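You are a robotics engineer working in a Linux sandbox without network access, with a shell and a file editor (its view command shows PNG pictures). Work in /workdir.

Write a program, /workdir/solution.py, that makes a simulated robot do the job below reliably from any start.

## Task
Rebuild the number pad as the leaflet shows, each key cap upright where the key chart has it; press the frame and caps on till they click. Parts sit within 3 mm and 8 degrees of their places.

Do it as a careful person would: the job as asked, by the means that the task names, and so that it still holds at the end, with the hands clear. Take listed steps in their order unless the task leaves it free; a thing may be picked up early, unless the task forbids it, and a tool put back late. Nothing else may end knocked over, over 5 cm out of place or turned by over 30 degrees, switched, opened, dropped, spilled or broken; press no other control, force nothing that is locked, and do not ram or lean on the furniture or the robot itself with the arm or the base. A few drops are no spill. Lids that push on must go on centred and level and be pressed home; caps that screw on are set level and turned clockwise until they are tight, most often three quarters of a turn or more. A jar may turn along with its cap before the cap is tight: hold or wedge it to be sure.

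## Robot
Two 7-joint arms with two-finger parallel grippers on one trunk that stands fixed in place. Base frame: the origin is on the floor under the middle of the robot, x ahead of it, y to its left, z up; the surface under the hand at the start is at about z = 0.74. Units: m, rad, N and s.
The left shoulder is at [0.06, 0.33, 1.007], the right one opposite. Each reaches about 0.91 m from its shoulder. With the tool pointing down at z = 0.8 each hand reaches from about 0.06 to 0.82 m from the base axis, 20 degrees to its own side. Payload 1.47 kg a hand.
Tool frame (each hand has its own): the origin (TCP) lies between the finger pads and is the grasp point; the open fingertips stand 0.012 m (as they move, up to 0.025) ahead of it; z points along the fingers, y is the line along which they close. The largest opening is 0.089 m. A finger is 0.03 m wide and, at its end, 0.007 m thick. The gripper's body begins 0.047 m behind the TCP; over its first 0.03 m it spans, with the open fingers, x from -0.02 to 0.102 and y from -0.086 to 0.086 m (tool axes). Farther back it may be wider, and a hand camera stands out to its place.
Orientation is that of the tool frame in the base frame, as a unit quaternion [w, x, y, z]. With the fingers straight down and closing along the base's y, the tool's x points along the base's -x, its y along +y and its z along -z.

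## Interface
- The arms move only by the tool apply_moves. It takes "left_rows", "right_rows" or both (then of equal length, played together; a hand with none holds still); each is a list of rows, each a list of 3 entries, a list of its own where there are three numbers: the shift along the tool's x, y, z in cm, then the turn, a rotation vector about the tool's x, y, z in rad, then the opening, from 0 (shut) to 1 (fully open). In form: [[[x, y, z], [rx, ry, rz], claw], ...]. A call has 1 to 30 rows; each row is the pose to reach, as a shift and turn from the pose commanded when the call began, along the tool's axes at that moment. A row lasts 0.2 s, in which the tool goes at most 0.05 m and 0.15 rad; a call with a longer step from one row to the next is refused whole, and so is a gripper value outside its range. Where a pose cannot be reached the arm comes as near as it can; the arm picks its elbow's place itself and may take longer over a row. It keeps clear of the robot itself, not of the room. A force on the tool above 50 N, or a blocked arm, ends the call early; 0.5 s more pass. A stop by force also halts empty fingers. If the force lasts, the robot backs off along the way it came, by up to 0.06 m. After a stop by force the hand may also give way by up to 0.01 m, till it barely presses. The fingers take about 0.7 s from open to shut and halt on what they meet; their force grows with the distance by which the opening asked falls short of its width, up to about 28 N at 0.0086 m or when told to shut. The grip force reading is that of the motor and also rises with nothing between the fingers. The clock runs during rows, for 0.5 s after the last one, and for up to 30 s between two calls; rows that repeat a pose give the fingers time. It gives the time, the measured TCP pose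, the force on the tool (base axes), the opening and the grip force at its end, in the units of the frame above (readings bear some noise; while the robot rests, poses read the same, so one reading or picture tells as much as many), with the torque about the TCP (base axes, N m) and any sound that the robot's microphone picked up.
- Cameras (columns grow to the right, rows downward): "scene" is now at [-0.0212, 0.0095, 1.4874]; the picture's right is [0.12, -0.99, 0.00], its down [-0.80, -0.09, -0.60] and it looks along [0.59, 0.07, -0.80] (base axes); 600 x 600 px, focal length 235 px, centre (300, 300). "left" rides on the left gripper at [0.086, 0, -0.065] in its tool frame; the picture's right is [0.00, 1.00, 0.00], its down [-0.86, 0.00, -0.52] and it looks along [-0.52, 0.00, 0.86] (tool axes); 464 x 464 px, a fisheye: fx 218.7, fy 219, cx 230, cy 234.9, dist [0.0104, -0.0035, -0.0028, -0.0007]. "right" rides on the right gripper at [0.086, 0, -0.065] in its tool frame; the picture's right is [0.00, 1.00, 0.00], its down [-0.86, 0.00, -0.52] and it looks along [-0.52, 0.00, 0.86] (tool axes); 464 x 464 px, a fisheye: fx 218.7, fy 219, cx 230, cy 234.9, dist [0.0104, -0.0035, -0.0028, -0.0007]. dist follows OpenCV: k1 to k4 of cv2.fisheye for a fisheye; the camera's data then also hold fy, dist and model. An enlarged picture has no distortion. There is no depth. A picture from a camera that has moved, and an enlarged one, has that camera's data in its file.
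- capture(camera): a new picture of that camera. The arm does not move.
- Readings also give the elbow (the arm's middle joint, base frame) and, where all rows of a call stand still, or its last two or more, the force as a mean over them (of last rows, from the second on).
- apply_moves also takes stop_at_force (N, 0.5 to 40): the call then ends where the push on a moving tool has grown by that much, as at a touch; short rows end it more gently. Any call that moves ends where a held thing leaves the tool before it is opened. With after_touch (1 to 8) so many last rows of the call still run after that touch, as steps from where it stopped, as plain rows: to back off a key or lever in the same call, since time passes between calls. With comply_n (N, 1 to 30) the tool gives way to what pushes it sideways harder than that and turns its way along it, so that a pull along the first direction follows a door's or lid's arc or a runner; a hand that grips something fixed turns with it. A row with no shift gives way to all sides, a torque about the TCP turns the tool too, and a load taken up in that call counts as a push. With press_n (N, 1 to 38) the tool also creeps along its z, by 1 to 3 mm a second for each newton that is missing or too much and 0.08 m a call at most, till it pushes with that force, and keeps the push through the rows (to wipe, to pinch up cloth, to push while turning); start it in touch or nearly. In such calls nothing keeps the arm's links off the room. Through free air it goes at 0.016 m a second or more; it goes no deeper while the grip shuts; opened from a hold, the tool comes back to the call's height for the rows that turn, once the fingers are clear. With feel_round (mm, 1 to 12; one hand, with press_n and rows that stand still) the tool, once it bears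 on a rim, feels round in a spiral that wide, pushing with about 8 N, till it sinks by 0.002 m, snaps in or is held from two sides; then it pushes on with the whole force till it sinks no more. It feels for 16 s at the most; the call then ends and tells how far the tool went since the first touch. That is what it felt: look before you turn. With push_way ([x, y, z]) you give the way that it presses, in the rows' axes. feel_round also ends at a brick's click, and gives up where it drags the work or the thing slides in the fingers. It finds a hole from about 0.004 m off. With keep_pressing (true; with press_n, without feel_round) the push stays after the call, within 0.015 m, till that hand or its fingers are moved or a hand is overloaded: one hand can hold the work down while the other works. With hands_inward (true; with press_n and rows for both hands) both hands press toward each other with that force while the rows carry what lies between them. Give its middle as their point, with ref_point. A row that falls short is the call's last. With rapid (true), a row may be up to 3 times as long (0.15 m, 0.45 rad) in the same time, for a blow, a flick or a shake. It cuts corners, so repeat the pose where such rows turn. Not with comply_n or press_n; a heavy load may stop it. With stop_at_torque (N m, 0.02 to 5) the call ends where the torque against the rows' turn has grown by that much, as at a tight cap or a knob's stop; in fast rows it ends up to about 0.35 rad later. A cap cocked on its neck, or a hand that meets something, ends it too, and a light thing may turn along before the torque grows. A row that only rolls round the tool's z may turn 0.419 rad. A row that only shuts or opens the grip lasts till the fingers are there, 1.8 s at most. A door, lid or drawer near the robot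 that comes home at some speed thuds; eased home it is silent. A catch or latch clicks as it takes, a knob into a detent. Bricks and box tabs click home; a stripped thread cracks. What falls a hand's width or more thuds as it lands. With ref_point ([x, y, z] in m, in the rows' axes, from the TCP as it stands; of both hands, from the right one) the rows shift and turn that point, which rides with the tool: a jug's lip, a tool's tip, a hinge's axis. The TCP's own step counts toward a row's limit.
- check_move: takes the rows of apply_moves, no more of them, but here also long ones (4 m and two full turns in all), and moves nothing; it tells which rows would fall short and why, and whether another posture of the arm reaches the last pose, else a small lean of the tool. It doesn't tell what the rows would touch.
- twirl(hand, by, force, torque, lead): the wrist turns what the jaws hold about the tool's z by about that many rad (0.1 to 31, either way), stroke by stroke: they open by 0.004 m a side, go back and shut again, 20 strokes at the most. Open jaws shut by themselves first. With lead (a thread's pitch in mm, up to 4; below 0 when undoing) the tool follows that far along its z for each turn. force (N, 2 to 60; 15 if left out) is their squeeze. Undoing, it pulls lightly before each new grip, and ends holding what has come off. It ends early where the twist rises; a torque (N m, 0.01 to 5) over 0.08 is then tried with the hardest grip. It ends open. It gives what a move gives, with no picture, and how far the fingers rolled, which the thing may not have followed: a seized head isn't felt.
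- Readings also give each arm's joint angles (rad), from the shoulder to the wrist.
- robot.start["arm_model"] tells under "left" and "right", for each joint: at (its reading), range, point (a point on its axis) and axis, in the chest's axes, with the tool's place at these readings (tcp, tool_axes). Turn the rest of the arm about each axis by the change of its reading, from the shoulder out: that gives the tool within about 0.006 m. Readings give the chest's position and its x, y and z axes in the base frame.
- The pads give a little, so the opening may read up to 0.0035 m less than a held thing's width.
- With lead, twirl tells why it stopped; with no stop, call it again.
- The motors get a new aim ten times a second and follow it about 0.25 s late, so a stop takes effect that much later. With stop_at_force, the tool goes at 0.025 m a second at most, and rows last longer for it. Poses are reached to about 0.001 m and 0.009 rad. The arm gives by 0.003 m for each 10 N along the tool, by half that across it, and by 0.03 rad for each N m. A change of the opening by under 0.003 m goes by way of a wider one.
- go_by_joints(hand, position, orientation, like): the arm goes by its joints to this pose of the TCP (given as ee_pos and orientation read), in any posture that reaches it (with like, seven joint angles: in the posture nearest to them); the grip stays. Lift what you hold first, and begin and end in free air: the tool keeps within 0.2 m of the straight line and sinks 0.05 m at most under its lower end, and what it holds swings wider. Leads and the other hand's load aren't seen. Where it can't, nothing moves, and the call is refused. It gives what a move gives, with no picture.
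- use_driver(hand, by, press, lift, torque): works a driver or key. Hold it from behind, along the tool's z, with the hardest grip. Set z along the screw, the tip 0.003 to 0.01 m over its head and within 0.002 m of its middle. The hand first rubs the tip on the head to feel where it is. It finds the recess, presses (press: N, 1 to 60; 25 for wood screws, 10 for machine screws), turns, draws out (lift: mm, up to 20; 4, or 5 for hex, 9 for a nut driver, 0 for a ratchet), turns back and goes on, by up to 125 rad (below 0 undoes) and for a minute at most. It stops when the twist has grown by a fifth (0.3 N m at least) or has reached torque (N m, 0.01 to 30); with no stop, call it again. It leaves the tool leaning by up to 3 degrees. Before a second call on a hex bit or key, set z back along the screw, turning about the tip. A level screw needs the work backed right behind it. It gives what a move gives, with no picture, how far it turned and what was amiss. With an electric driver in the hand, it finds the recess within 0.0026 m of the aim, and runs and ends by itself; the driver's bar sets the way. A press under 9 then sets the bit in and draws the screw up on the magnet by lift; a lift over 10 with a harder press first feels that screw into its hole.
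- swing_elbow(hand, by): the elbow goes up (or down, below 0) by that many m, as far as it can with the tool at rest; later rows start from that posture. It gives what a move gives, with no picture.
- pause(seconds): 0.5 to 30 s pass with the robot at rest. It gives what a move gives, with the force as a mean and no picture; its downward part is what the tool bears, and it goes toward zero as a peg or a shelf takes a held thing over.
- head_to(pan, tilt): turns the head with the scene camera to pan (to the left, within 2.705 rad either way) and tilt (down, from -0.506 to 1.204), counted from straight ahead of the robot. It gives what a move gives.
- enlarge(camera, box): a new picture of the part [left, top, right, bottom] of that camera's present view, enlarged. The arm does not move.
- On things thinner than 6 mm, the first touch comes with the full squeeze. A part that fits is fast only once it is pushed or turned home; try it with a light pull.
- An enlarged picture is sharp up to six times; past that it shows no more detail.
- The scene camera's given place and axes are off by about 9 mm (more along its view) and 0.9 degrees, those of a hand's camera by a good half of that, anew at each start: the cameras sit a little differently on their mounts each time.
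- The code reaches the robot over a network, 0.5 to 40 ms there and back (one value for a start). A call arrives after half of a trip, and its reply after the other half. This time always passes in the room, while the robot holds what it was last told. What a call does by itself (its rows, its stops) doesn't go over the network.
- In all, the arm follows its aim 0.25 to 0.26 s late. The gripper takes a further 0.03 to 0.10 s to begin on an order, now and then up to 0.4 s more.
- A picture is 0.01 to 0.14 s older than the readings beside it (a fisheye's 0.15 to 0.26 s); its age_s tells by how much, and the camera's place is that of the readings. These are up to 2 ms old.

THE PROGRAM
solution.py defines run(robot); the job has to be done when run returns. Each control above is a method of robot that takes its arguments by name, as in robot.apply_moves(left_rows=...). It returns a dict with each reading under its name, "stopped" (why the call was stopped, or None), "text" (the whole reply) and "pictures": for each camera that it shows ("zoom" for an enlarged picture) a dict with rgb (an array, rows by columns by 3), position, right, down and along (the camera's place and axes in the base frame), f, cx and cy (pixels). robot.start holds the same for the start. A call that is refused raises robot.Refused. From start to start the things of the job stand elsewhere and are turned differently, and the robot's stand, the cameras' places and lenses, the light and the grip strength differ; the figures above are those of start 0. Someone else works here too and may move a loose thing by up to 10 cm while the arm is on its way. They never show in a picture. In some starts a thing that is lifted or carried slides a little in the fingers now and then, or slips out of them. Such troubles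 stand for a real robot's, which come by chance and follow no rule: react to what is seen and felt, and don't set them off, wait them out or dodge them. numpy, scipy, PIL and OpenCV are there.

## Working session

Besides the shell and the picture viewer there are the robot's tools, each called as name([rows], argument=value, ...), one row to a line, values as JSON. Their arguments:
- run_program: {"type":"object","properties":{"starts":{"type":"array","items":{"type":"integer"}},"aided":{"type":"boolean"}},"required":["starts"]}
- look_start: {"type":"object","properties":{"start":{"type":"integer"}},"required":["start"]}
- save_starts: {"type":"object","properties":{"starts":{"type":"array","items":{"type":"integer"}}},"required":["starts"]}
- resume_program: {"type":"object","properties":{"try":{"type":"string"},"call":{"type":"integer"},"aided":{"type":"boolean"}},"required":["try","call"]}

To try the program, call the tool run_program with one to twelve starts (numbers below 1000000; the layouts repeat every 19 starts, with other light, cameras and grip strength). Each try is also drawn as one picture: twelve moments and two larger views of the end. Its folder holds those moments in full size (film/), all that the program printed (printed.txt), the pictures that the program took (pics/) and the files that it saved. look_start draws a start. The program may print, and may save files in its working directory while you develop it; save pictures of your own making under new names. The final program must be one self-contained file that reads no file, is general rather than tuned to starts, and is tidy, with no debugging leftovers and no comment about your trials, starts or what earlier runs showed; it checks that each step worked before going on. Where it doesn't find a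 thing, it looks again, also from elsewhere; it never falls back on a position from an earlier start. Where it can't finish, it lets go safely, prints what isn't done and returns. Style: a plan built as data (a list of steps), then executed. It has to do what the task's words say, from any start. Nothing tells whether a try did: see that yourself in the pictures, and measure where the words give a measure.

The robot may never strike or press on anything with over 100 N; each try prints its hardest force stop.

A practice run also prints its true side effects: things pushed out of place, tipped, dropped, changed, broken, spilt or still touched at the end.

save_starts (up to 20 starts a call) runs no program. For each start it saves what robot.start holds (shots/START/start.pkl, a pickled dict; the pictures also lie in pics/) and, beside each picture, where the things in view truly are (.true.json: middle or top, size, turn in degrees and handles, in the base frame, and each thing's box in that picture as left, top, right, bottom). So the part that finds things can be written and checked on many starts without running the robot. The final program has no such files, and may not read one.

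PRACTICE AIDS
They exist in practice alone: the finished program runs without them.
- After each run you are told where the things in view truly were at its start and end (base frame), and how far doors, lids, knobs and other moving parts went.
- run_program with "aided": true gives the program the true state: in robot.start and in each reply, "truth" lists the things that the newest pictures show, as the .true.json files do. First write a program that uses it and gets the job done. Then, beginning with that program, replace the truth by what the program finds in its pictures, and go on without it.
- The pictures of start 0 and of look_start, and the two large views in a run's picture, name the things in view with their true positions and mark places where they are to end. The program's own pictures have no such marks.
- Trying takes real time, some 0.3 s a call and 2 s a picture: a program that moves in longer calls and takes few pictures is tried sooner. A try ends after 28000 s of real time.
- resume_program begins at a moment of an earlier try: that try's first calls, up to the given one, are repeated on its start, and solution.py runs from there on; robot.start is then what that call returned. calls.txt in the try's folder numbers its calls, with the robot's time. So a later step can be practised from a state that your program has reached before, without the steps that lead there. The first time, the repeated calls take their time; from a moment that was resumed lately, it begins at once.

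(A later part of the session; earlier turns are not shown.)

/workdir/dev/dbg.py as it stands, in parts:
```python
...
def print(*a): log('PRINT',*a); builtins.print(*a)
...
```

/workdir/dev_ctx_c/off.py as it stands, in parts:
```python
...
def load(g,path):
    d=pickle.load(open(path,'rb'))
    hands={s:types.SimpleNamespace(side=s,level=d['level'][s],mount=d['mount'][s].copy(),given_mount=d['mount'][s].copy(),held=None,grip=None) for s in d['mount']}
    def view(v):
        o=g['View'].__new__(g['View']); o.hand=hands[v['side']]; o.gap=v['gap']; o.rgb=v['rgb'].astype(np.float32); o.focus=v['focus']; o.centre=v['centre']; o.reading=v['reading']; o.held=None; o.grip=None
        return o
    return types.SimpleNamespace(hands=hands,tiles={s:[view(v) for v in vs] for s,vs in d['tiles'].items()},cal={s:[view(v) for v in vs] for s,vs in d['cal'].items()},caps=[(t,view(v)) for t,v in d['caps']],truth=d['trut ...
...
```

```bash
cd /workdir && ls runs/037_start95/pics/*.png | sed 's/.*\///' | awk -F_ '$1>=355 && $1<=420' | tr '\n' ' '; cat dev/p3.py | sed -n 1,273p
```

```text
358_zoom.png 366_zoom.png 367_zoom.png 368_zoom.png 369_zoom.png 370_zoom.png 371_zoom.png 373_zoom.png 374_zoom.png 375_zoom.png 376_zoom.png 380_zoom.png 381_zoom.png 382_zoom.png 383_zoom.png 384_zoom.png 385_zoom.png 387_zoom.png 393_zoom.png 398_zoom.png 405_zoom.png 406_zoom.png 407_zoom.png 408_zoom.png 409_zoom.png 410_zoom.png 411_zoom.png 412_zoom.png 413_zoom.png 414_zoom.png 415_zoom.png 420_zoom.png 

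# ------------------------------------------------------------------------------------------- hands

BENCH_LEVEL = 0.74  # roughly; each hand then feels for it
OPEN = 0.0884
REACH = 0.636  # shoulder to wrist, a little short of a straight arm
WRIST_RANGE = 2.98
WALL_SIDE = np.array([-0.41, -0.41, -0.45, -0.45, -0.45])  # limits for elbow and wrist: a wall stands on the right


def tip_length(gap):
    """How far the fingertips stand ahead of the TCP: they swing forward as they close."""
    return np.interp(gap, np.array([0, 8, 18, 27, 40, 62, 75, 88.4]) * MM,
                     np.array([23.7, 24.5, 24.9, 24.6, 23.7, 20.2, 16.8, 12]) * MM)


def gripper_blocks(gap):
    """Fingers, links and body as boxes in the tool frame."""
    half, tip = gap / 2 / MM, tip_length(gap) / MM
    blocks = [box(40, 2 * max(60, half + 42), -77, -45), box(76, 124, -150, -70), box(110, 110, -300, -150)]
    for side in (-1, 1):
        blocks += [box(30, 7, tip - 20, tip, y=side * (half + 3.5)),
                   box(30, 14, tip - 42, tip - 20, y=side * (half + 7)),
                   box(36, 38, -45, tip - 42, y=side * (half + 14))]
    return blocks


@lru_cache
def gripper_skin(gap):
    return skin(gripper_blocks(gap) + [box(32, 36, -100, -47, x=86)])


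def camera_pose(picture):
    axes = np.array([picture["right"], picture["down"], picture["along"]], float).T
    return pose(picture["position"], Rotation.from_matrix(axes).as_matrix())


class Hand:
    """One arm with its gripper and camera."""

    def __init__(self, robot, side):
        self.robot, self.side = robot, side
        self.sign = 1 if side == "left" else -1
        self.level = BENCH_LEVEL
        self.opening = OPEN
        self.held = self.grip = None  # the shape in the fingers and its pose in the tool frame
        self.clicks = 0
        self.settled = True
        self.read(robot.start)
        self.aim = self.tool
        self.lens = robot.start["pictures"][side]
        self.given_mount = self.mount = inv(self.reading) @ camera_pose(self.lens)
        self.rest = tool_at(0.28, 0.27 * self.sign, 0.46, 0, 0, np.pi)
        self.hub = tool_at(0.48, 0.1 * self.sign, 0.25, 0, 0, np.pi)  # in the open, for ways round

        model = robot.start["arm_model"][side]
        chest = raised(pose(robot.start["chest position"], np.transpose(robot.start["chest axes"])), -BENCH_LEVEL)
        self.pivots = mapped(chest, np.array(model["point"]))
        self.axes = unit(np.array(model["axis"]) @ chest[:3, :3].T)
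        self.model_joints = np.array(model["at"])
        self.model_tool = chest @ pose(model["tcp"], Rotation.from_matrix(np.transpose(model["tool_axes"])).as_matrix())
        self.shoulder = self.pivots[1]

    def read(self, reply):
        w, x, y, z = reply[f"{self.side}_orientation"]
        self.reading = pose(reply[f"{self.side}_ee_pos"], Rotation.from_quat([x, y, z, w]).as_matrix())
        self.gap = reply[f"{self.side}_finger_gap"]
        self.joints = np.array(reply[f"{self.side}_joint angles"])
        self.loaded = norm(reply[f"{self.side}_wrist_force"]) > 3.5
        self.stopped = reply.get("stopped")
        heard = " ".join(line for line in reply["text"].splitlines() if line.startswith("heard"))
        self.clicks += heard.count("snap") - heard.count("pop")  # a pop is a catch letting go again
        return reply

    @property
    def tool(self):
        return raised(self.reading, -self.level)

    @property
    def resting(self):
        return apart(self.tool, self.rest)[0] < 0.02

    def forward(self, joints):
        """The tool's pose at these joint angles, with a point on each joint's axis and its direction."""
        matrix, pivots, axes = np.eye(4), [], []
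        for pivot, axis, angle in zip(self.pivots, self.axes, joints - self.model_joints):
            pivots.append(mapped(matrix, pivot))
            axes.append(matrix[:3, :3] @ axis)
            rotation = turn(*axis * angle)
            matrix = matrix @ pose(pivot - rotation @ pivot, rotation)
        return matrix @ self.model_tool, np.array(pivots), np.array(axes)

    def stretch(self, tool):
        """Distance from the shoulder to the wrist with the tool at that pose."""
        out = tool[:3, 3] - 0.247 * tool[:3, 2] - self.shoulder
        return norm(out - 0.076 * unit(out - out @ tool[:3, 2] * tool[:3, 2]))

    def reaches(self, tool, spare=0.0):
        """Whether the arm can take this pose, away from its own base, the other hand and the wall."""
        if (self.stretch(tool) > REACH - spare or norm(tool[:2, 3] - self.shoulder[:2]) < 0.22
                or norm(tool[:2, 3] - self.rest[:2, 3] * [1, -1]) < 0.17):
            return False
        joints = self.posture(tool)
        return (joints is not None and abs(joints[6]) < WRIST_RANGE
                and (self.forward(joints)[1][2:, 1] - WALL_SIDE).min() > 0.025)

    def inward(self, point):
        """The level direction from the point toward the shoulder."""
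        return unit((self.shoulder - point) * [1, 1, 0])

    def within_reach(self, tool, inward=0.0):
        """The pose drawn toward the shoulder by that much, and farther if the arm is too short for it."""
        nearer = [pose(self.inward(tool[:3, 3]) * by) @ tool for by in np.arange(inward, 0.3, 0.005)]
        return next((tool for tool in nearer if self.stretch(tool) <= REACH), nearer[-1])

    def skin(self):
        """Points on the hand and on what it holds, in the tool frame."""
        own = gripper_skin(round(self.gap, 3))
        return own if self.held is None else np.vstack([own, mapped(self.grip, self.held.skin)])

    def screens(self):
        """What the hand puts in the way of its own camera."""
        own = [(self.tool, gripper_blocks(self.gap))]
        return own if self.held is None else own + [(self.tool @ self.grip, self.held.blocks)]

    def posture(self, tool):
        """Joint angles for that pose with the elbow up and a little inward, away from the room; or None."""
        out = tool[:3, 3] - 0.247 * tool[:3, 2] - self.shoulder
        twist = np.clip(3.3 * (0.36 - norm(out[:2])), -0.5, 0.4)
        joints = np.array([-self.sign * heading(out) - twist, 2.5 * (norm(out[:2]) - 0.4), twist, 1.8, 0, 1.1, 0])
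        free = [0, 1, 3, 4, 5]
        for _ in range(25):
            now, pivots, axes = self.forward(joints)
            miss = np.r_[tool[:3, 3] - now[:3, 3], 0.3 * np.cross(now[:3, 2], tool[:3, 2])]
            if norm(miss) < 0.2 * MM:
                joints[6] = turn_of(tool @ inv(now)) @ axes[6]
                return joints
            swing = axes - np.outer(axes @ now[:3, 2], now[:3, 2])
            effect = np.c_[np.cross(axes, now[:3, 3] - pivots), 0.3 * swing][free]
            step = np.linalg.lstsq(effect.T, miss, rcond=None)[0]
            joints[free] += step / max(1, np.abs(step).max() / 0.4)
        return None

    def hop(self, goal, joints):
        """Goes to the goal by its joints, into that posture; if that is refused, along the same way in rows."""
        x, y, z, w = Rotation.from_matrix(goal[:3, :3]).as_quat().tolist()
        try:
            self.read(self.robot.go_by_joints(hand=self.side, position=(goal[:3, 3] + UP * self.level).tolist(),
                                              orientation=[w, x, y, z], like=joints.tolist()))
        except self.robot.Refused:
            for between in np.linspace(self.joints, joints, 5)[1:-1]:
                self.go(self.forward(between)[0])
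            return self.go(goal)
        self.aim, self.settled = (self.tool if self.stopped else goal), False
        if self.stopped:
            raise Trouble(self.stopped)

    def move(self, goal, step=0.04, opening=None, stop=None):
        """Goes straight to the goal in rows of that length. Tells whether it got there."""
        self.opening = self.opening if opening is None else min(opening, OPEN)
        self.settled = False
        guard = {} if stop is None else {"stop_at_force": stop}
        way = tool_way(self.aim, goal, step)
        for first in range(0, len(way), 30):
            stage = way[first:first + 30]
            rows = [[(row[:3, 3] * 100).tolist(), turn_of(row).tolist(), float(self.opening / OPEN)]
                    for row in inv(self.aim) @ stage]
            self.read(self.robot.apply_moves(**{f"{self.side}_rows": rows}, **guard))
            distance, angle = apart(stage[-1], self.tool)
            astray = self.stopped or distance > 6 * MM or angle > 0.05
            # The motors' aim lies between what was asked and what is read; under load the arm gives.
            share, off = (0 if self.loaded and not self.stopped else 1 if astray else 0.5), inv(stage[-1]) @ self.tool
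            self.aim = stage[-1] @ pose(off[:3, 3] * share, turn(*turn_of(off) * share))
            if astray:
                return False
        return True

    def go(self, goal, **how):
        if not self.move(goal, **how) and (self.stopped or self.loaded or not self.move(goal, **how)):
            raise Trouble(self.stopped or f"the {self.side} hand did not get to where it was going")

    def push(self, goal, force):
        """Goes down to the goal and as much farther as it takes to push with that force."""
        self.move(raised(goal, -(3 + 0.4 * force) * MM), step=1.5 * MM, stop=force)
        self.settle()

    def feel_round(self, force):
        """Bears down and circles till what it holds sinks in, then pushes with that force."""
        rows = [[[0, 0, 0], [0, 0, 0], float(self.opening / OPEN)]] * 5
        self.read(self.robot.apply_moves(**{f"{self.side}_rows": rows}, press_n=force, feel_round=3))
        self.aim, self.settled = self.tool, False
        self.settle()

    def align(self, goal, within=0.55 * MM):
        """Goes to a near goal and corrects for the friction in the joints."""
        for _ in range(4):
            self.go(goal, step=8 * MM)
            if norm((self.tool - goal)[:2, 3]) < within and abs((self.tool - goal)[2, 3]) < 2 * within:
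                break

    def set_fingers(self, opening):
        self.move(self.aim, opening=opening)
        self.settle()

    def settle(self):
        if not self.settled:
            self.read(self.robot.pause(seconds=0.5))
            self.settled = True

    def photograph(self, points, widest=2.0):
        """An enlarged picture that just shows these points, as far as the tangent of their angle is under widest."""
        self.settle()
        local = mapped(inv(self.tool @ self.mount), points)
        flat = np.clip(local[:, :2] / np.maximum(local[:, 2:], MM), -widest, widest)
        half = max(np.ptp(flat, axis=0).max() / 2 + 0.01, 0.14)
        middle = np.clip((flat.min(0) + flat.max(0)) / 2, half - widest - 0.01, widest + 0.01 - half)
        wanted = np.arctan([middle - half, middle + half])
        angles = wanted.copy()
        for _ in range(12):  # the picture will hold all of the fisheye's box, whose corners reach farther out
            grid = np.stack(np.meshgrid(*np.linspace(*angles, 9).T), -1).reshape(-1, 2)
            shown = unit(grid) * np.tan(np.minimum(norm(grid, axis=1, keepdims=True), 1.4))
            angles += 0.5 * (wanted - np.arctan([shown.min(0), shown.max(0)]))
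        pixels = np.clip(angles * self.lens["f"] + [self.lens["cx"], self.lens["cy"]], 0, self.lens["rgb"].shape[0])
        return View(self, self.robot.enlarge(camera=self.side, box=pixels.ravel().tolist())["pictures"]["zoom"])


class View:
    """An enlarged picture together with the state of the hand that took it."""

    def __init__(self, hand, picture):
        self.hand, self.gap = hand, hand.gap
        self.rgb = picture["rgb"].astype(np.float32)
        self.focus, self.centre = picture["f"], np.array([picture["cx"], picture["cy"]]) - 0.25
        self.reading = hand.reading.copy()  # the camera's axes are given more finely than the tool's
        self.reading[:3, :3] = (camera_pose(picture) @ inv(hand.given_mount))[:3, :3]

    @property
    def tool(self):
        return raised(self.reading, -self.hand.level)

    @property
    def camera(self):
        return self.tool @ self.hand.mount

    def fingers(self):
        """The corners of the boxes that make up the fingers."""
        return [mapped(self.tool, corners(widened(block, 2 * MM))) for block in gripper_blocks(self.gap)[3:]]

    def grain(self, frame):
        """How wide a pixel is at the frame's origin."""
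        return max((inv(self.camera) @ frame)[2, 3], 0.05) / self.focus

    def pixels(self, points):
        local = mapped(inv(self.camera), points)
        return np.clip(local[..., :2] / np.maximum(local[..., 2:], 1e-6) * self.focus + self.centre, -9999, 9999)

    def colours(self, points):
        """The colours seen at a grid of points; NaN outside the picture."""
        pixels = self.pixels(points).astype(np.float32)
        return cv2.remap(self.rgb, pixels, None, cv2.INTER_CUBIC, borderValue=(np.nan,) * 3)

    def projection(self, frame):
        """The 3 x 4 matrix that takes points in that frame to pixels."""
        lens = np.array([[self.focus, 0, self.centre[0]], [0, self.focus, self.centre[1]], [0, 0, 1]])
        return lens @ (inv(self.camera) @ frame)[:3]

    def plan(self, frame, size, scale):
        """The picture laid out flat on the frame's xy plane: size pixels of that scale round its origin."""
        mapping = self.projection(frame @ pose([*((1 - size) / 2 * scale), 0], np.eye(3) * scale))
        smooth = cv2.blur(self.rgb, (int(scale / self.grain(frame)) // 2 * 2 + 1,) * 2)
        return cv2.warpPerspective(smooth, mapping[:, [0, 1, 3]], size, borderValue=cv2.mean(self.rgb),
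                                   flags=cv2.INTER_LINEAR | cv2.WARP_INVERSE_MAP)
```

```bash
cd /workdir && cat dev/mkres.py dev/resume.py dev/off.py dev/st.py dev/base.py mk.sh lg.sh; cat dev/p4.py
```

```text
"""usage: mkres.py RUN CALL SCRIPT  -> solution.py that restores the job's state and runs SCRIPT's experiment(job)"""
import sys,pickle,base64,zlib,os,subprocess
sys.path.insert(0,'/workdir/dev')
from vw import *
run,call,script=sys.argv[1],int(sys.argv[2]),sys.argv[3]
folder=f'/workdir/runs/{run}'; start=int(run.split('start')[1])
if os.path.exists(folder+'/ckpt.pkl'):
    C=pickle.load(open(folder+'/ckpt.pkl','rb')); c=[c for c in C if c['call']<=call][-1]; state=dict(c,start=C[0]['start']); print('checkpoint',c['call'],c['where'])
else:
    V=[v for v in views(run) if v.d['call']<=call]; d=V[-1].d
    s0=pickle.load(open(f'/workdir/shots/{start%19}/start.pkl','rb'))
    for p in s0['pictures'].values(): p['rgb']=np.zeros((464,1))
    b=Bench(); S=[i for i,v in enumerate(V) if v.d['who'][-1:]==['survey']][-3:]
    b.places=V[min(len(V)-1,[i for i,v in enumerate(V) if i>S[-1] and 'survey' not in v.d['who']][0])].d['places']
    fitted=[n for n in PARTS if n not in d['wanted']]
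    for i in S: b.enter(V[i])
    hands={s:[dict(mount=v.d['mount'],level=v.d['level']) for v in V if v.d['side']==s][-1] for s in('left','right')}
    state=dict(start=s0,places=d['places'],wanted=d['wanted'],fitted=fitted,seen_free=b.seen_free,hands=hands,held=d['held'] and (d['side'],d['held'],d['grip']))
    print('from views',d['call'],d['who'],d['held'])
blob=base64.b64encode(zlib.compress(pickle.dumps(state))).decode()
open('/tmp/state_part.py','w').write(f'\nSTATE={blob!r}\n')
subprocess.run(['/workdir/mk.sh','dev/dbg.py','/tmp/state_part.py','dev/resume.py',script])

import base64,zlib
def restore(robot):
    st=pickle.loads(zlib.decompress(base64.b64decode(STATE))); spy_=Spy(robot); now=robot.start; spy_.start=st['start']; job=Job(spy_)
    if 'left_ee_pos' not in now: now=robot.pause(seconds=0.5)
    for s,h in job.hands.items():
        h.mount,h.level=st['hands'][s]['mount'],st['hands'][s]['level']; h.read(now); h.aim=h.tool; h.opening=h.gap
    job.wanted=list(st['wanted']); job.bench.places=dict(st['places']); job.bench.seen_free=np.pad(st['seen_free'],((0,0),(CELLS[0]-st['seen_free'].shape[1],0))); job.bench.map_room()
    for n in st['fitted']: job.bench.shapes['case']=job.bench.shapes['case'].carrying(SHAPES[n],SEATS[n])
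    if hasattr(job,'fitted'): job.fitted=list(st['fitted'])
    job.hands['left'].clicks=sum(n!='board' for n in job.fitted); job.hands['right'].clicks=0
    if st['held']:
        s,n,grip=st['held']; h=job.hands[s]; h.held,h.grip,h.opening=job.bench.shapes[n],grip,0
        job.carried=n,min(grips(n),key=lambda g:sum(np.multiply(apart(g.tool,inv(grip)),[1,0.05]))),lying(0.5,0.2,0)
    return job
def run(robot):
    try: experiment(restore(robot))
    finally: finish()
"""offline helpers: load the layers and the collected data"""
import pickle,glob,sys,time,types
import numpy as np,cv2
np.set_printoptions(precision=4,suppress=True,linewidth=160)
def layers(*names):
    g={'__name__':'sol'}
    for n in names: exec(compile(open(f'/workdir/dev/{n}.py').read(),f'/workdir/dev/{n}.py','exec'),g)
    return g
RUNS=sorted(glob.glob('/workdir/runs/01[56]_start*/data.pkl'),key=lambda p:int(p.split('start')[1].split('/')[0]))
def sid(p): return int(p.split('start')[1].split('/')[0])
def load(g,path):
    d=pickle.load(open(path,'rb'))
    hands={s:types.SimpleNamespace(side=s,level=d['level'][s],mount=d['mount'][s].copy(),given_mount=d['mount'][s].copy(),held=None,grip=None) for s in d['mount']}
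    def view(v):
        o=g['View'].__new__(g['View']); o.hand=hands[v['side']]; o.gap=v['gap']; o.rgb=v['rgb'].astype(np.float32); o.focus=v['focus']; o.centre=v['centre']; o.reading=v['reading']; o.held=None; o.grip=None
        return o
    return types.SimpleNamespace(hands=hands,tiles={s:[view(v) for v in vs] for s,vs in d['tiles'].items()},cal={s:[view(v) for v in vs] for s,vs in d['cal'].items()},caps=[(t,view(v)) for t,v in d['caps']],truth=d['truth'])
def edge_report(g,view,shape,P,reach=1.2e-3,screens=()):
    """signed offsets (mm, outward) of the strongest edge near each model edge point"""
    from scipy import ndimage
    eye=view.camera[:3,3]; e=g['mapped'](np.linalg.inv(P),eye); pts,ac=shape.edges(e)
    seen=~g['hidden'](g['mapped'](P,pts),eye,P,shape.blocks)
    for f,b in screens: seen&=~g['hidden'](g['mapped'](P,pts),eye,f,b)
    pts,ac=pts[seen],ac[seen]; st=np.linspace(-reach,reach,49)
    pr=view.colours(g['mapped'](P,pts[:,None]+ac[:,None]*st[:,None])); sl=np.linalg.norm(ndimage.gaussian_filter1d(pr,1.5,axis=1,order=1),axis=2)
    ok=np.isfinite(sl).all(1); pts,ac,sl=pts[ok],ac[ok],sl[ok]
    ang=np.degrees(np.arctan2(((e-pts)*ac).sum(1),(e-pts)[:,2]))
    return pts*1000,ac,st[sl.argmax(1)]*1000,sl.max(1),ang
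"""stray test cases"""
from vw import *
def cases(run,kind='wide'):
    V=[v for v in views(run) if v.d.get('kind')==kind]
    for i in range(0,len(V),4):
        W=V[i:i+4]; d=W[0].d; b=Bench(); b.places=dict(d['places']); b.foreign[:]=False; b.shapes['case']=pad_with(tuple(d['fitted']))
        yield d['stray'],W,b,d['truth']
import numpy as np, cv2, json, pickle
from scipy.spatial.transform import Rotation as Rot
def q2R(q): return Rot.from_quat([q[1],q[2],q[3],q[0]]).as_matrix()
def R2q(R):
    x,y,z,w=Rot.from_matrix(R).as_quat(); return [float(w),float(x),float(y),float(z)]
DOWN=np.diag([-1.,1,-1])
def Rz(a): return Rot.from_rotvec([0,0,a]).as_matrix()
def Ry(a): return Rot.from_rotvec([0,a,0]).as_matrix()
def Rx(a): return Rot.from_rotvec([a,0,0]).as_matrix()
class Arm:
    def __init__(s,robot,h):
        s.r=robot; s.h=h; s.last=robot.start
        s.p=np.array(robot.start[h+'_ee_pos']); s.R=q2R(robot.start[h+'_orientation']); s.g=1.0
    def go(s,p=None,R=None,g=None,step=0.045,rstep=0.14,hold=0,**kw):
        p=s.p if p is None else np.array(p,float); R=s.R if R is None else R; g=s.g if g is None else g
        while True:
            d=s.R.T@(p-s.p); w=Rot.from_matrix(s.R.T@R).as_rotvec()
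            n=max(1,int(np.ceil(max(np.linalg.norm(d)/step,np.linalg.norm(w)/rstep))))
            m=min(n,30-hold)
            rows=[[list(map(float,d*100*i/n)),list(map(float,w*i/n)),float(g)] for i in range(1,m+1)]
            rows+=[rows[-1]]*hold
            o=s.r.apply_moves(**{s.h+'_rows':rows},**kw)
            s.last=o
            s.p=s.p+s.R@d*m/n; s.R=s.R@Rot.from_rotvec(w*m/n).as_matrix(); s.g=g
            if o['stopped'] or 'press_n' in kw or 'comply_n' in kw:
                s.p=np.array(o[s.h+'_ee_pos']); s.R=q2R(o[s.h+'_orientation']); return o
            if m==n: return o
def save(name,pic):
    cv2.imwrite(name+'.png',pic['rgb'][...,::-1])
class Kin:
    def __init__(s,start,h):
        m=start['arm_model'][h]; C=np.array(start['chest axes']).T; c=np.array(start['chest position'])
        s.at=np.array(m['at']); s.lim=np.array(m['range'])
        s.pt=np.array(m['point'])@C.T+c; s.ax=np.array(m['axis'])@C.T; s.ax/=np.linalg.norm(s.ax,axis=1)[:,None]
        s.tcp=C@np.array(m['tcp'])+c; s.R0=C@np.array(m['tool_axes']).T
        s.K=[np.array([[0,-a[2],a[1]],[a[2],0,-a[0]],[-a[1],a[0],0]]) for a in s.ax]
    def fk(s,q):
        R=np.eye(3); t=np.zeros(3); P=[];A=[]
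        for i in range(7):
            P.append(R@s.pt[i]+t); A.append(R@s.ax[i])
            d=q[i]-s.at[i]; K=s.K[i]; Q=np.eye(3)+np.sin(d)*K+(1-np.cos(d))*K@K
            t=t+R@(s.pt[i]-Q@s.pt[i]); R=R@Q
        return R@s.tcp+t,R@s.R0,np.array(P),np.array(A)
    def ik(s,p,R,q0,it=80):
        q=np.array(q0,float)
        for _ in range(it):
            t,Q,P,A=s.fk(q)
            e=np.r_[p-t,0.3*Rot.from_matrix(R@Q.T).as_rotvec()]
            if np.linalg.norm(e)<1e-4: return q
            J=np.vstack([np.cross(A,t-P).T,0.3*A.T])
            dq=J.T@np.linalg.solve(J@J.T+1e-4*np.eye(6),e)
            dq*=min(1,0.4/np.abs(dq).max())
            q=q+dq
            q[6]=(q[6]+np.pi)%(2*np.pi)-np.pi
            q[:6]=np.clip(q[:6],s.lim[:6,0]+.05,s.lim[:6,1]-.05)
        return None
def rays(pic,uv):
    uv=np.asarray(uv,float)
    x=(uv[...,0]-pic['cx'])/pic['f']; y=(uv[...,1]-pic['cy'])/pic.get('fy',pic['f'])
    if pic.get('model')=='fisheye':
        td=np.hypot(x,y)+1e-12; th=td.copy(); k=pic['dist']
        for _ in range(5): th=td/(1+k[0]*th**2+k[1]*th**4+k[2]*th**6+k[3]*th**8)
        d=np.stack([x/td*np.sin(th),y/td*np.sin(th),np.cos(th)],-1)
    else: d=np.stack([x,y,np.ones_like(x)],-1)
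    return d@np.array([pic['right'],pic['down'],pic['along']])
def onplane(pic,uv,z):
    d=rays(pic,uv); return pic['position']+d*((z-pic['position'][2])/d[...,2:3])
def project(pic,X):
    d=(np.asarray(X)-pic['position'])@np.array([pic['right'],pic['down'],pic['along']]).T
    if pic.get('model')=='fisheye':
        r=np.hypot(d[...,0],d[...,1])+1e-12; th=np.arctan2(r,d[...,2]); k=pic['dist']
        s=th*(1+k[0]*th**2+k[1]*th**4+k[2]*th**6+k[3]*th**8)/r
    else: s=1/np.maximum(d[...,2],1e-6)
    return np.stack([pic['cx']+pic['f']*s*d[...,0],pic['cy']+pic.get('fy',pic['f'])*s*d[...,1]],-1)
import time as _time
np.set_printoptions(precision=4,suppress=True,linewidth=220)
CAM=np.array([0.086,0,-0.065])
def B(n,cx=230,cy=235): return [cx-n/2,cy-n/2,cx+n/2,cy+n/2]
class Hand:
    def __init__(s,robot,h):
        s.r=robot; s.h=h; s.o=robot.start; s.g=1.0; s.k=Kin(robot.start,h)
    p=property(lambda s:np.array(s.o[s.h+'_ee_pos']))
    R=property(lambda s:q2R(s.o[s.h+'_orientation']))
    q=property(lambda s:np.array(s.o[s.h+'_joint angles']))
    F=property(lambda s:np.array(s.o[s.h+'_wrist_force']))
    gap=property(lambda s:s.o[s.h+'_finger_gap'])
    def go(s,p=None,R=None,g=None,step=0.045,rstep=0.14,hold=0,**kw):
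        p=s.p if p is None else np.array(p,float); R=s.R if R is None else R; s.g=s.g if g is None else g
        d=s.R.T@(p-s.p); w=Rot.from_matrix(s.R.T@R).as_rotvec()
        n=max(1,int(np.ceil(max(np.linalg.norm(d)/step,np.linalg.norm(w)/rstep))))
        rows=[[list(map(float,d*100*i/n)),list(map(float,w*i/n)),float(s.g)] for i in range(1,n+1)]
        rows+=[rows[-1]]*hold
        s.o=s.r.apply_moves(**{s.h+'_rows':rows},**kw)
        return s.o
    def jump(s,p,R,like=None):
        kw={} if like is None else dict(like=[float(v) for v in like])
        s.o=s.r.go_by_joints(hand=s.h,position=[float(v) for v in p],orientation=R2q(R),**kw); return s.o
    def err(s,p,R): return np.r_[(s.p-p)*1000,Rot.from_matrix(s.R@R.T).as_rotvec()*1000].round(1)
    def zoom(s,X,half):
        c=s.p+s.R@CAM; Rc=s.R@np.array([[0,1,0],[-.856,0,-.517],[-.517,0,.856]]).T
        pic=dict(position=c,right=Rc[:,0],down=Rc[:,1],along=Rc[:,2],f=218.7,cx=230,cy=235,model='fisheye',dist=[.0104,-.0035,-.0028,-.0007])
        u,v=project(pic,X); n=max(78,2*half/np.linalg.norm(X-c)*218.7)
        o=s.r.enlarge(camera=s.h,box=[float(a) for a in B(n,u,v)])
        z=o['pictures']['zoom']; z['tcp']=s.p; z['R']=s.R; z['q']=s.q; z['box']=B(n,u,v); z['hand']=s.h
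        return z
def extra(o):
    return [l for l in o['text'].split('\n') if not l.startswith(('left_','right_','chest','head','time','hardest','stops so'))]
def ortho(pic,c,yaw,z,hx,hy,res):
    xs=np.arange(-hx,hx-1e-9,res)+res/2; ys=np.arange(hy,-hy+1e-9,-res)-res/2
    gx,gy=np.meshgrid(xs,ys)
    X=np.stack([gx,gy,gx*0],-1)@Rz(yaw).T+[c[0],c[1],z]
    uv=project(pic,X).astype(np.float32)
    return cv2.remap(pic['rgb'],uv[...,0],uv[...,1],cv2.INTER_CUBIC),X
def corrected(pic,m):
    A=np.array([pic['right'],pic['down'],pic['along']]).T
    u,_,vt=np.linalg.svd(A); A=u@vt
    B_=A@Rot.from_rotvec(m[3:6]).as_matrix()
    o=dict(pic); o['position']=pic['position']+A@m[:3]; o['right'],o['down'],o['along']=B_.T
    if len(m)>6: o['f']=pic['f']*(1+m[6])
    return o
def sample(pic,X):
    uv=project(pic,X).astype(np.float32); sh=uv.shape[:-1]; u=uv.reshape(-1,sh[-1],2)
    if 'f32' not in pic: pic['f32']=pic['rgb'].astype(np.float32)
    v=cv2.remap(pic['f32'],u[...,0],u[...,1],cv2.INTER_CUBIC,borderMode=cv2.BORDER_CONSTANT,borderValue=(np.nan,)*3)
    return v.reshape(*sh,3)
def edges(pic,P,N,T,r,step=0.0001,width=0.001,sig=0.0003):
    from scipy import ndimage as ni
    s=np.arange(-r-3*sig,r+3*sig+1e-9,step); t=np.linspace(-width,width,5)
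    X=P[:,None,None]+T[:,None,None]*t[None,:,None,None]+N[:,None,None]*s[None,None,:,None]
    v=sample(pic,X).mean(1); ok=np.isfinite(v).all((1,2)); v=np.nan_to_num(v)
    g=np.linalg.norm(ni.gaussian_filter1d(v,sig/step,axis=1,order=1,mode='nearest'),axis=2)
    k=int(round(3*sig/step)); i=g[:,k:-k].argmax(1)+k; a=np.arange(len(P))
    d=0.5*(g[a,i-1]-g[a,i+1])/np.minimum(g[a,i-1]-2*g[a,i]+g[a,i+1],-1e-9)
    return s[i]+np.clip(d,-1,1)*step,g[a,i]*ok
def rect(hx,hy,z,cx=0,cy=0,m=0.002,sp=0.004):
    P=[];N=[]
    for n,a,b in (((1,0),hx,hy),((-1,0),hx,hy),((0,1),hy,hx),((0,-1),hy,hx)):
        for t in np.linspace(-b+m,b-m,max(2,int(2*b/sp))):
            P.append([cx+n[0]*a-n[1]*t,cy+n[1]*a+n[0]*t,z]); N.append([*n,0])
    return np.array(P),np.array(N,float)
def tip(gap): return float(np.interp(gap,[0,.008,.018,.0267,.04,.062,.075,.0884],[.0237,.0245,.0249,.0246,.0237,.0202,.0168,.012]))
def exact(L,p,R,tol=0.0003,n=5):
    for i in range(n):
        L.go(p,R,step=0.004,hold=2)
        if np.linalg.norm((L.p-p)[:2])<tol: break
    return i
def show(tag,L,o):
    print(tag,round(o['time'],1),L.p,'F',L.F,'gap',L.gap,[e for e in extra(o) if 'joints allow' not in e])
def things(o,*names):
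    for t in o.get('truth',[]):
        if t['name'] in names: print('      ',t['name'],t['centre'],t['yaw'],t['tilt'],t['foot_top_z'])
#!/bin/bash
cd /workdir; cat dev/p1.py dev/p2.py dev/p3.py dev/p4.py dev/p5.py dev/p5b.py dev/p6.py dev/p7.py "$@" > solution.py; python3 -c "import solution" && wc -l solution.py
#!/bin/bash
# condensed log of the newest runs (or the named one)
cd /workdir; for r in ${@:-$(ls -td runs/* | head -1)}; do echo "== $r"; grep -E "DROP|LOOK|SIGHT|PINCH|STOCK|PRINT|heard: (pop|thud)|left the tool.*\[|PICK|picked False|home .* False|END" $r/log.txt | sed 's/; the commanded pose.*one//' | cut -c1-175; done


# ------------------------------------------------------------------------------------------ vision

ON_BENCH = np.array([5 * MM, 5 * MM, 0.01 * MM, 1e-4, 1e-4, 0.2])  # how far each of six freedoms may stray
ANYHOW = np.array([0.02, 0.02, 0.02, 0.1, 0.1, 0.2])
VIVID = 3 * np.eye(3) - 2 / 3  # hue tells more than brightness
ALL_ROUND = np.radians(np.arange(0, 360, 9))
NEARLY = np.radians([-6, -3, 0, 3, 6])
EITHER_WAY = np.r_[NEARLY, NEARLY + np.pi]
SQUARELY = np.radians(np.add.outer([0, 90, 180, 270], [-6, 0, 6])).ravel()

Match = namedtuple("Match", "score name place")


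def likeness(picture, pattern):
    """Normalised correlation of the logarithms of the colours, for each place of the pattern in the picture."""
    picture, pattern = (cv2.transform(np.log(colours + 25), VIVID) for colours in (picture, pattern))
    picture, pattern = picture - picture.mean((0, 1)), pattern - pattern.mean((0, 1))
    rows, columns = pattern.shape[:2]
    sums, squares = (cv2.blur(layer, (columns, rows), anchor=(0, 0))[:1 - rows, :1 - columns]
                     for layer in (picture, picture ** 2))
    spread = np.maximum(squares - sums ** 2, 0).mean(2) + 0.002
    return cv2.matchTemplate(picture, pattern, cv2.TM_CCORR) / pattern.size / np.sqrt(spread * pattern.var())


def search(view, shapes, guess, span, turns, scale):
    """The best match within span of the guess for each of the named shapes and turns, best first."""
    found, margin = [], int(span / scale)
    for angle in turns:
        frame, plans = guess @ lying(0, 0, angle), {}
        for name, shape in shapes.items():
            pattern = shape.drawn(mapped(inv(frame), view.camera[:3, 3]), scale)
            size = (pattern.shape[1] + 2 * margin, pattern.shape[0] + 2 * margin)
            if size not in plans:
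                plans[size] = view.plan(frame @ pose(UP * shape.face), np.array(size), scale)
            _, best, _, where = cv2.minMaxLoc(likeness(plans[size], pattern))
            found.append(Match(best, name, frame @ pose([*(np.subtract(where, margin) * scale), 0])))
    return sorted(found, key=lambda match: -match.score)


def fit(view, shape, guess, reach, freedom=ON_BENCH, screens=()):
    """Moves the shape till its edges lie on those in the picture.

    Gives the pose and the share of the unhidden edges that agree with it. Screens are (frame, boxes) in the way.
    """
    eye = view.camera[:3, 3]
    points, across = shape.edges(mapped(inv(guess), eye))
    seen = ~hidden(mapped(guess, points), eye, guess, shape.blocks)
    for frame, blocks in screens:
        seen &= ~hidden(mapped(guess, points), eye, frame, blocks)
    points, across = points[seen], across[seen]
    fine = 0.3 * MM + 0.6 * view.grain(guess)
    change, found, steps = np.zeros(6), guess, np.linspace(-1.5, 1.5, 31)
    for width in [*np.geomspace(max(reach, fine), fine, 5), fine] if len(points) > 15 else []:
        profiles = view.colours(mapped(found, points[:, None] + across[:, None] * steps[:, None] * 1.5 * width))
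        slopes = norm(ndimage.gaussian_filter1d(profiles, 1.5, axis=1, order=1), axis=2)
        inside = np.isfinite(slopes).all(1)
        slopes = np.nan_to_num(slopes) * inside[:, None]
        peaks = (slopes >= ndimage.maximum_filter1d(slopes, 3, axis=1)) * slopes * np.exp(-steps ** 2)
        peak = peaks[:, 1:-1].argmax(1) + 1
        before, at, after = (slopes[np.arange(len(peak)), peak + i] for i in (-1, 0, 1))
        offsets = (steps[peak] + 0.05 * (after - before) / np.maximum(2 * at - before - after, 1e-3)) * 1.5 * width
        strong = np.minimum(at / 1.0, 1) * (peaks[:, 1:-1].max(1) > 0)
        normals = unit(np.cross(np.cross(UP, across), points - mapped(inv(found), eye)))
        effect = np.c_[normals, np.cross(points, normals)]
        misses = np.clip(offsets, -3 * width, 3 * width) * (normals * across).sum(1)
        step = np.zeros(6)
        for loose in (1.0, 0.6, 0.4):
            weights = strong / (1 + ((misses - effect @ step) / (loose * width)) ** 2) ** 2 / (1.5 * fine) ** 2
            step = np.linalg.solve(effect.T * weights @ effect + np.diag(freedom ** -2),
                                   effect.T * weights @ misses - change / freedom ** 2)
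        change += step
        found = guess @ pose(change[:3], turn(*change[3:]))
        share = (strong * (np.abs(misses - effect @ step) < fine)).sum() / max(inside.sum(), 16)
    return (found, share) if len(points) > 15 else (guess, 0.0)


def recognise(view, shapes, guess, span, turns, freedom=ON_BENCH, screens=()):
    """Which of the shapes lies near the guess, and exactly where; None if none of them does."""
    printed = all(shape.legend for shape in shapes.values())
    scale = 0.4 * MM if printed else 1.5 * MM
    rough, tried, fitted = search(view, shapes, guess, span, turns, scale), [], []
    for score, name, place in rough:
        if score < max(rough[0].score - 0.15, 0.3) or len(tried) == 6:
            break
        if not any(name == other.name and apart(place, other.place)[1] < 0.6 for other in tried):
            tried.append(Match(score, name, place))
            place, share = fit(view, shapes[name], place, 2.5 * scale, freedom, screens)
            score = search(view, {name: shapes[name]}, place, 0.6 * scale, [0], scale / 2)[0].score
            if share > 0.55 and score > (0.75 if printed else 0.4):
                fitted.append(Match(score + share * (0.2 if printed else 1), name, place))
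    return max(fitted, key=lambda match: match.score, default=None)


def mount_from(hand, views, places):
    """The camera's true place on the hand, the case's pose and the worst miss, from where views show the case."""
    marks = corners(box(70, 160, 17.7, 17.7))[::2]
    rays = np.array([mapped(inv(view.camera) @ found, marks) for view, found in zip(views, places)])

    def mount(numbers):
        return hand.given_mount @ pose(numbers[:3], turn(*numbers[3:6]))

    def misses(numbers):
        placed = np.array([mapped(inv(view.tool @ mount(numbers)) @ lying(*numbers[6:]), marks) for view in views])
        across = (unit(placed) - unit(rays)) * norm(rays, axis=2, keepdims=True)
        return np.r_[across.ravel() / (0.3 * MM), numbers[:3] / 0.01, numbers[3:6] / 0.01]

    start = np.r_[np.zeros(6), places[0][:2, 3], heading(places[0][:, 0])]
    best = optimize.least_squares(misses, start, x_scale=0.01, loss="soft_l1")
    return mount(best.x), lying(*best.x[6:]), np.abs(best.fun[:-6]).max() * 0.3 * MM
```

```bash
cd /workdir && python3 - <<'E'
import cv2,numpy as np
ids=[366,380,393,405]
import json,glob
fs=sorted(glob.glob('runs/037_start95/pics/*_zoom.png'))
for f in fs:
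    n=int(f.split('/')[-1][:3])
    if 335<=n<=440:
        j=json.load(open(f.replace('.png','.json')))
        print(n,np.round(j['position'],3),round(j['f']),end=' | ')
E
```

```text
339 [0.685 0.111 0.936] 1657 | 343 [ 0.712 -0.038  0.96 ] 1654 | 358 [ 0.712 -0.037  0.96 ] 1657 | 366 [0.6  0.2  1.14] 202 | 367 [0.6  0.2  1.14] 458 | 368 [0.6  0.2  1.14] 1672 | 369 [0.6  0.2  1.14] 1672 | 370 [0.6  0.2  1.14] 1675 | 371 [0.6  0.2  1.14] 1672 | 373 [0.6  0.2  1.14] 1668 | 374 [0.6  0.2  1.14] 1672 | 375 [0.6  0.2  1.14] 1269 | 376 [0.6  0.2  1.14] 1664 | 380 [ 0.6   -0.019  1.14 ] 202 | 381 [ 0.6   -0.019  1.14 ] 1675 | 382 [ 0.6   -0.019  1.14 ] 1679 | 383 [ 0.6   -0.019  1.14 ] 1672 | 384 [ 0.6   -0.019  1.14 ] 1398 | 385 [ 0.6   -0.019  1.14 ] 1668 | 387 [ 0.6   -0.019  1.14 ] 1675 | 393 [ 0.596 -0.2    1.141] 203 | 398 [0.645 0.02  0.956] 289 | 405 [0.601 0.201 1.14 ] 204 | 406 [0.601 0.201 1.14 ] 463 | 407 [0.601 0.201 1.14 ] 1672 | 408 [0.601 0.201 1.14 ] 1675 | 409 [0.601 0.201 1.14 ] 1679 | 410 [0.601 0.201 1.14 ] 1672 | 411 [0.601 0.201 1.14 ] 1668 | 412 [0.601 0.201 1.14 ] 1675 | 413 [0.601 0.201 1.14 ] 1672 | 414 [0.601 0.201 1.14 ] 1281 | 415 [0.601 0.201 1.14 ] 1664 | 420 [ 0.601 -0.019  1.14 ] 202 | 421 [ 0.601 -0.019  1.14 ] 1672 | 422 [ 0.601 -0.019  1.14 ] 1675 | 423 [ 0.601 -0.019  1.14 ] 1672 | 424 [ 0.601 -0.019  1.14 ] 1386 | 425 [ 0.601 -0.019  1.14 ] 1672 | 426 [ 0.601 -0.019  1.14 ] 1675 | 432 [ 0.596 -0.2    1.14 ] 202 | 438 [0.644 0.02  0.957] 289 | 
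```

```bash
cd /workdir && python3 - <<'E'
import cv2,numpy as np
ims=[cv2.imread(f'runs/037_start95/pics/{n}_zoom.png') for n in (380,393)]
print([i.shape for i in ims])
cv2.imwrite('/tmp/a.png',np.hstack([cv2.resize(i,(750,750),interpolation=cv2.INTER_CUBIC) for i in ims]))
E
```

```text
[(464, 464, 3), (464, 464, 3)]
```

View /tmp/a.png

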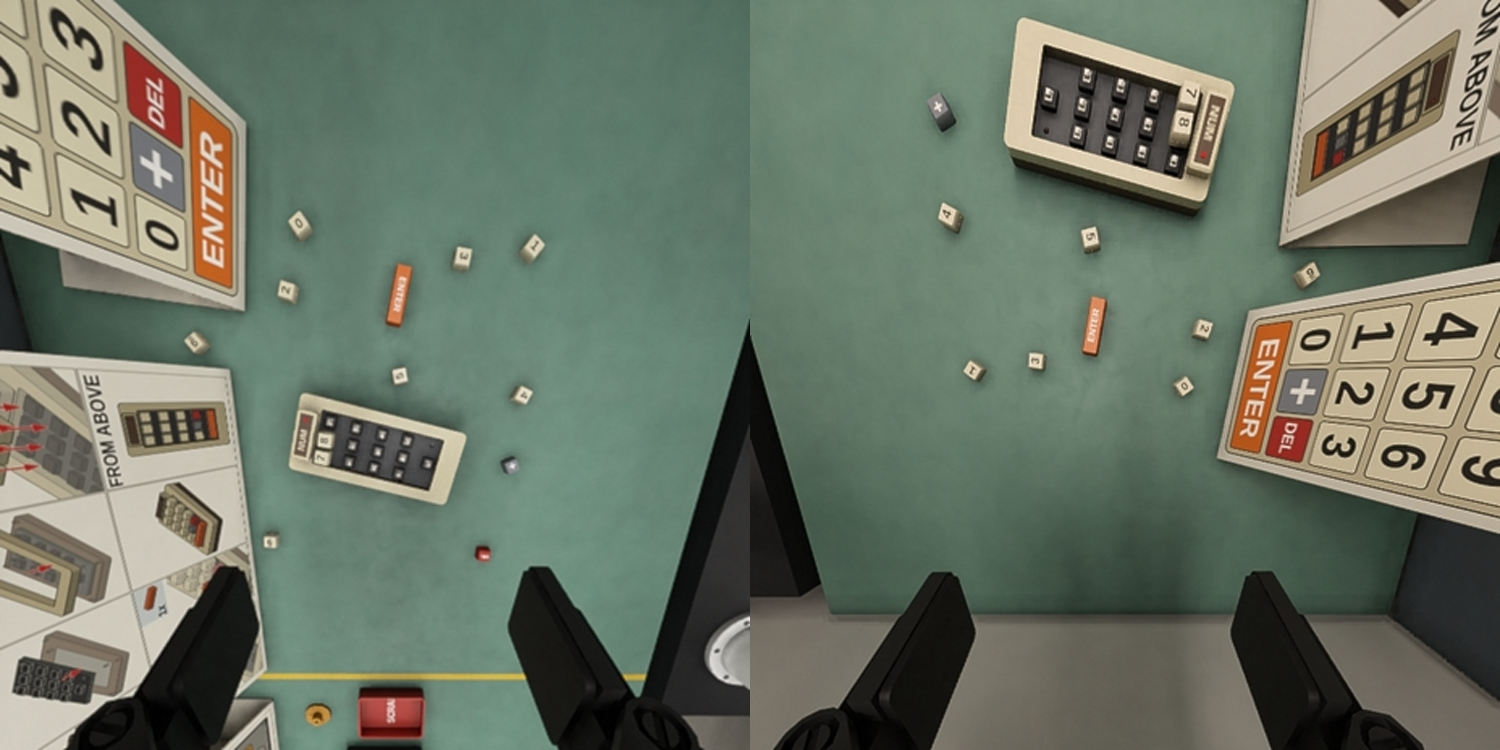

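```bash
cd /workdir && cat dev/vw.py; python3 - <<'E'
import pickle
w=pickle.load(open('dev/worlds.pkl','rb'))
print(type(w),len(w))
k=next(iter(w)); v=w[k] if isinstance(w,dict) else w[0]
print(k if isinstance(w,dict) else '',type(v))
def d(v): return {a:(type(b).__name__,getattr(b,'shape',None)) for a,b in v.items()} if isinstance(v,dict) else [(type(b).__name__,getattr(b,'shape',None)) for b in v]
print(d(v))
E
ls runs/*/ckpt.pkl | sed 's/runs\///;s/\/ckpt.pkl//' | tr '\n' ' '; nproc; cat runs/037_start95/pics/380_zoom.json | tr -d ' \n'
```

```text
"""offline helpers for views.pkl of debug runs"""
import pickle,types,json,glob,sys
import numpy as np,cv2
from off import layers
g=layers('p1','p2','p3','p4','p5','p5b','p6','p7'); globals().update({k:v for k,v in g.items() if not k.startswith('__')})
np.set_printoptions(precision=2,suppress=True,linewidth=200)
def six(M): return np.r_[M[:3,3]*1000,np.degrees(turn_of(M))]
def views(run):
    out=[]
    for d in pickle.load(open(f'/workdir/runs/{run}/views.pkl','rb')):
        o=View.__new__(View); o.hand=types.SimpleNamespace(side=d['side'],level=d['level'],mount=d['mount'],given_mount=d['mount'])
        o.gap=d['gap']; o.rgb=d['rgb'].astype(np.float32); o.focus=d['focus']; o.centre=d['centre']; o.reading=d['reading']; o.d=d
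        out.append(o)
    return out
def truth(start):
    t=json.load(open(f'/workdir/shots/{start%19}/pics/000_scene.true.json')); t=t.get('things',t)
    return {n:lying(*x['centre'][:2],np.radians(x['yaw'])) for n,x in zip(['case','board','frame']+KEYS,t)}
def overlay(v,items,scale=2):
    im=cv2.resize(v.rgb.astype(np.uint8),None,fx=scale,fy=scale,interpolation=cv2.INTER_CUBIC)
    for shape,P,col in items:
        pts,_=shape.edges(mapped(inv(P),v.camera[:3,3])); l=mapped(inv(v.camera)@P,pts)
        for p in (l[:,:2]/l[:,2:]*v.focus+v.centre+0.5)*scale-0.5: cv2.circle(im,tuple(np.round(p*16).astype(int)),16,col,-1,cv2.LINE_AA,4)
    return im
def save(name,ims,cols=2):
    h=max(i.shape[0] for i in ims); w=max(i.shape[1] for i in ims); rows=-(-len(ims)//cols)
    o=np.zeros((rows*h,cols*w,3),np.uint8)
    for k,i in enumerate(ims): o[k//cols*h:k//cols*h+i.shape[0],k%cols*w:k%cols*w+i.shape[1]]=i
    cv2.imwrite(name,o[...,::-1])
def job_at(run,call=10**9):
    C=pickle.load(open(f'/workdir/runs/{run}/ckpt.pkl','rb')); c=[c for c in C if c['call']<=call][-1]
    job=Job(types.SimpleNamespace(start=C[0]['start']))
    for s,h in job.hands.items(): h.mount,h.level=c['hands'][s]['mount'],c['hands'][s]['level']; h.reading=raised(h.rest,h.level); h.joints=h.posture(h.rest); h.aim=h.tool
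    job.wanted=list(c['wanted']); job.fitted=[n for n in c['fitted']]; job.bench.places=dict(c['places']); job.bench.seen_free=np.pad(c['seen_free'],((0,0),(CELLS[0]-c['seen_free'].shape[1],0))); job.bench.clutter=c.get('clutter',job.bench.clutter); job.bench.map_room(); job.bench.shapes['case']=pad_with(tuple(job.fitted))
    return job
<class 'dict'> 15
3 <class 'tuple'>
[('dict', None), ('ndarray', (416, 256))]
020_start50 021_start50 022_start38 023_start46 024_start39 024_start42 024_start45 024_start47 024_start48 024_start49 024_start50 024_start51 024_start52 024_start53 024_start54 024_start56 025_start51 026_start57 026_start58 026_start59 026_start60 026_start61 026_start62 026_start63 026_start64 026_start65 026_start66 026_start67 026_start68 027_start66 028_start59 028_start61 028_start63 028_start68 029_start57 029_start59 029_start61 029_start68 030_start57 030_start59 030_start61 030_start63 031_start69 031_start70 031_start71 031_start72 031_start73 031_start74 031_start75 031_start76 031_start77 031_start78 033_start80 035_start59 035_start61 035_start63 035_start68 036_start63 036_start89 036_start90 036_start91 2
{"position":[0.6001,-0.0187,1.1399],"right":[-1.0,-0.0012,-0.0004],"down":[-0.0013,0.9567,0.2911],"along":[0.0001,0.2911,-0.9567],"f":202.4,"cx":236.7,"cy":306.2,"age_s":0.2}
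```

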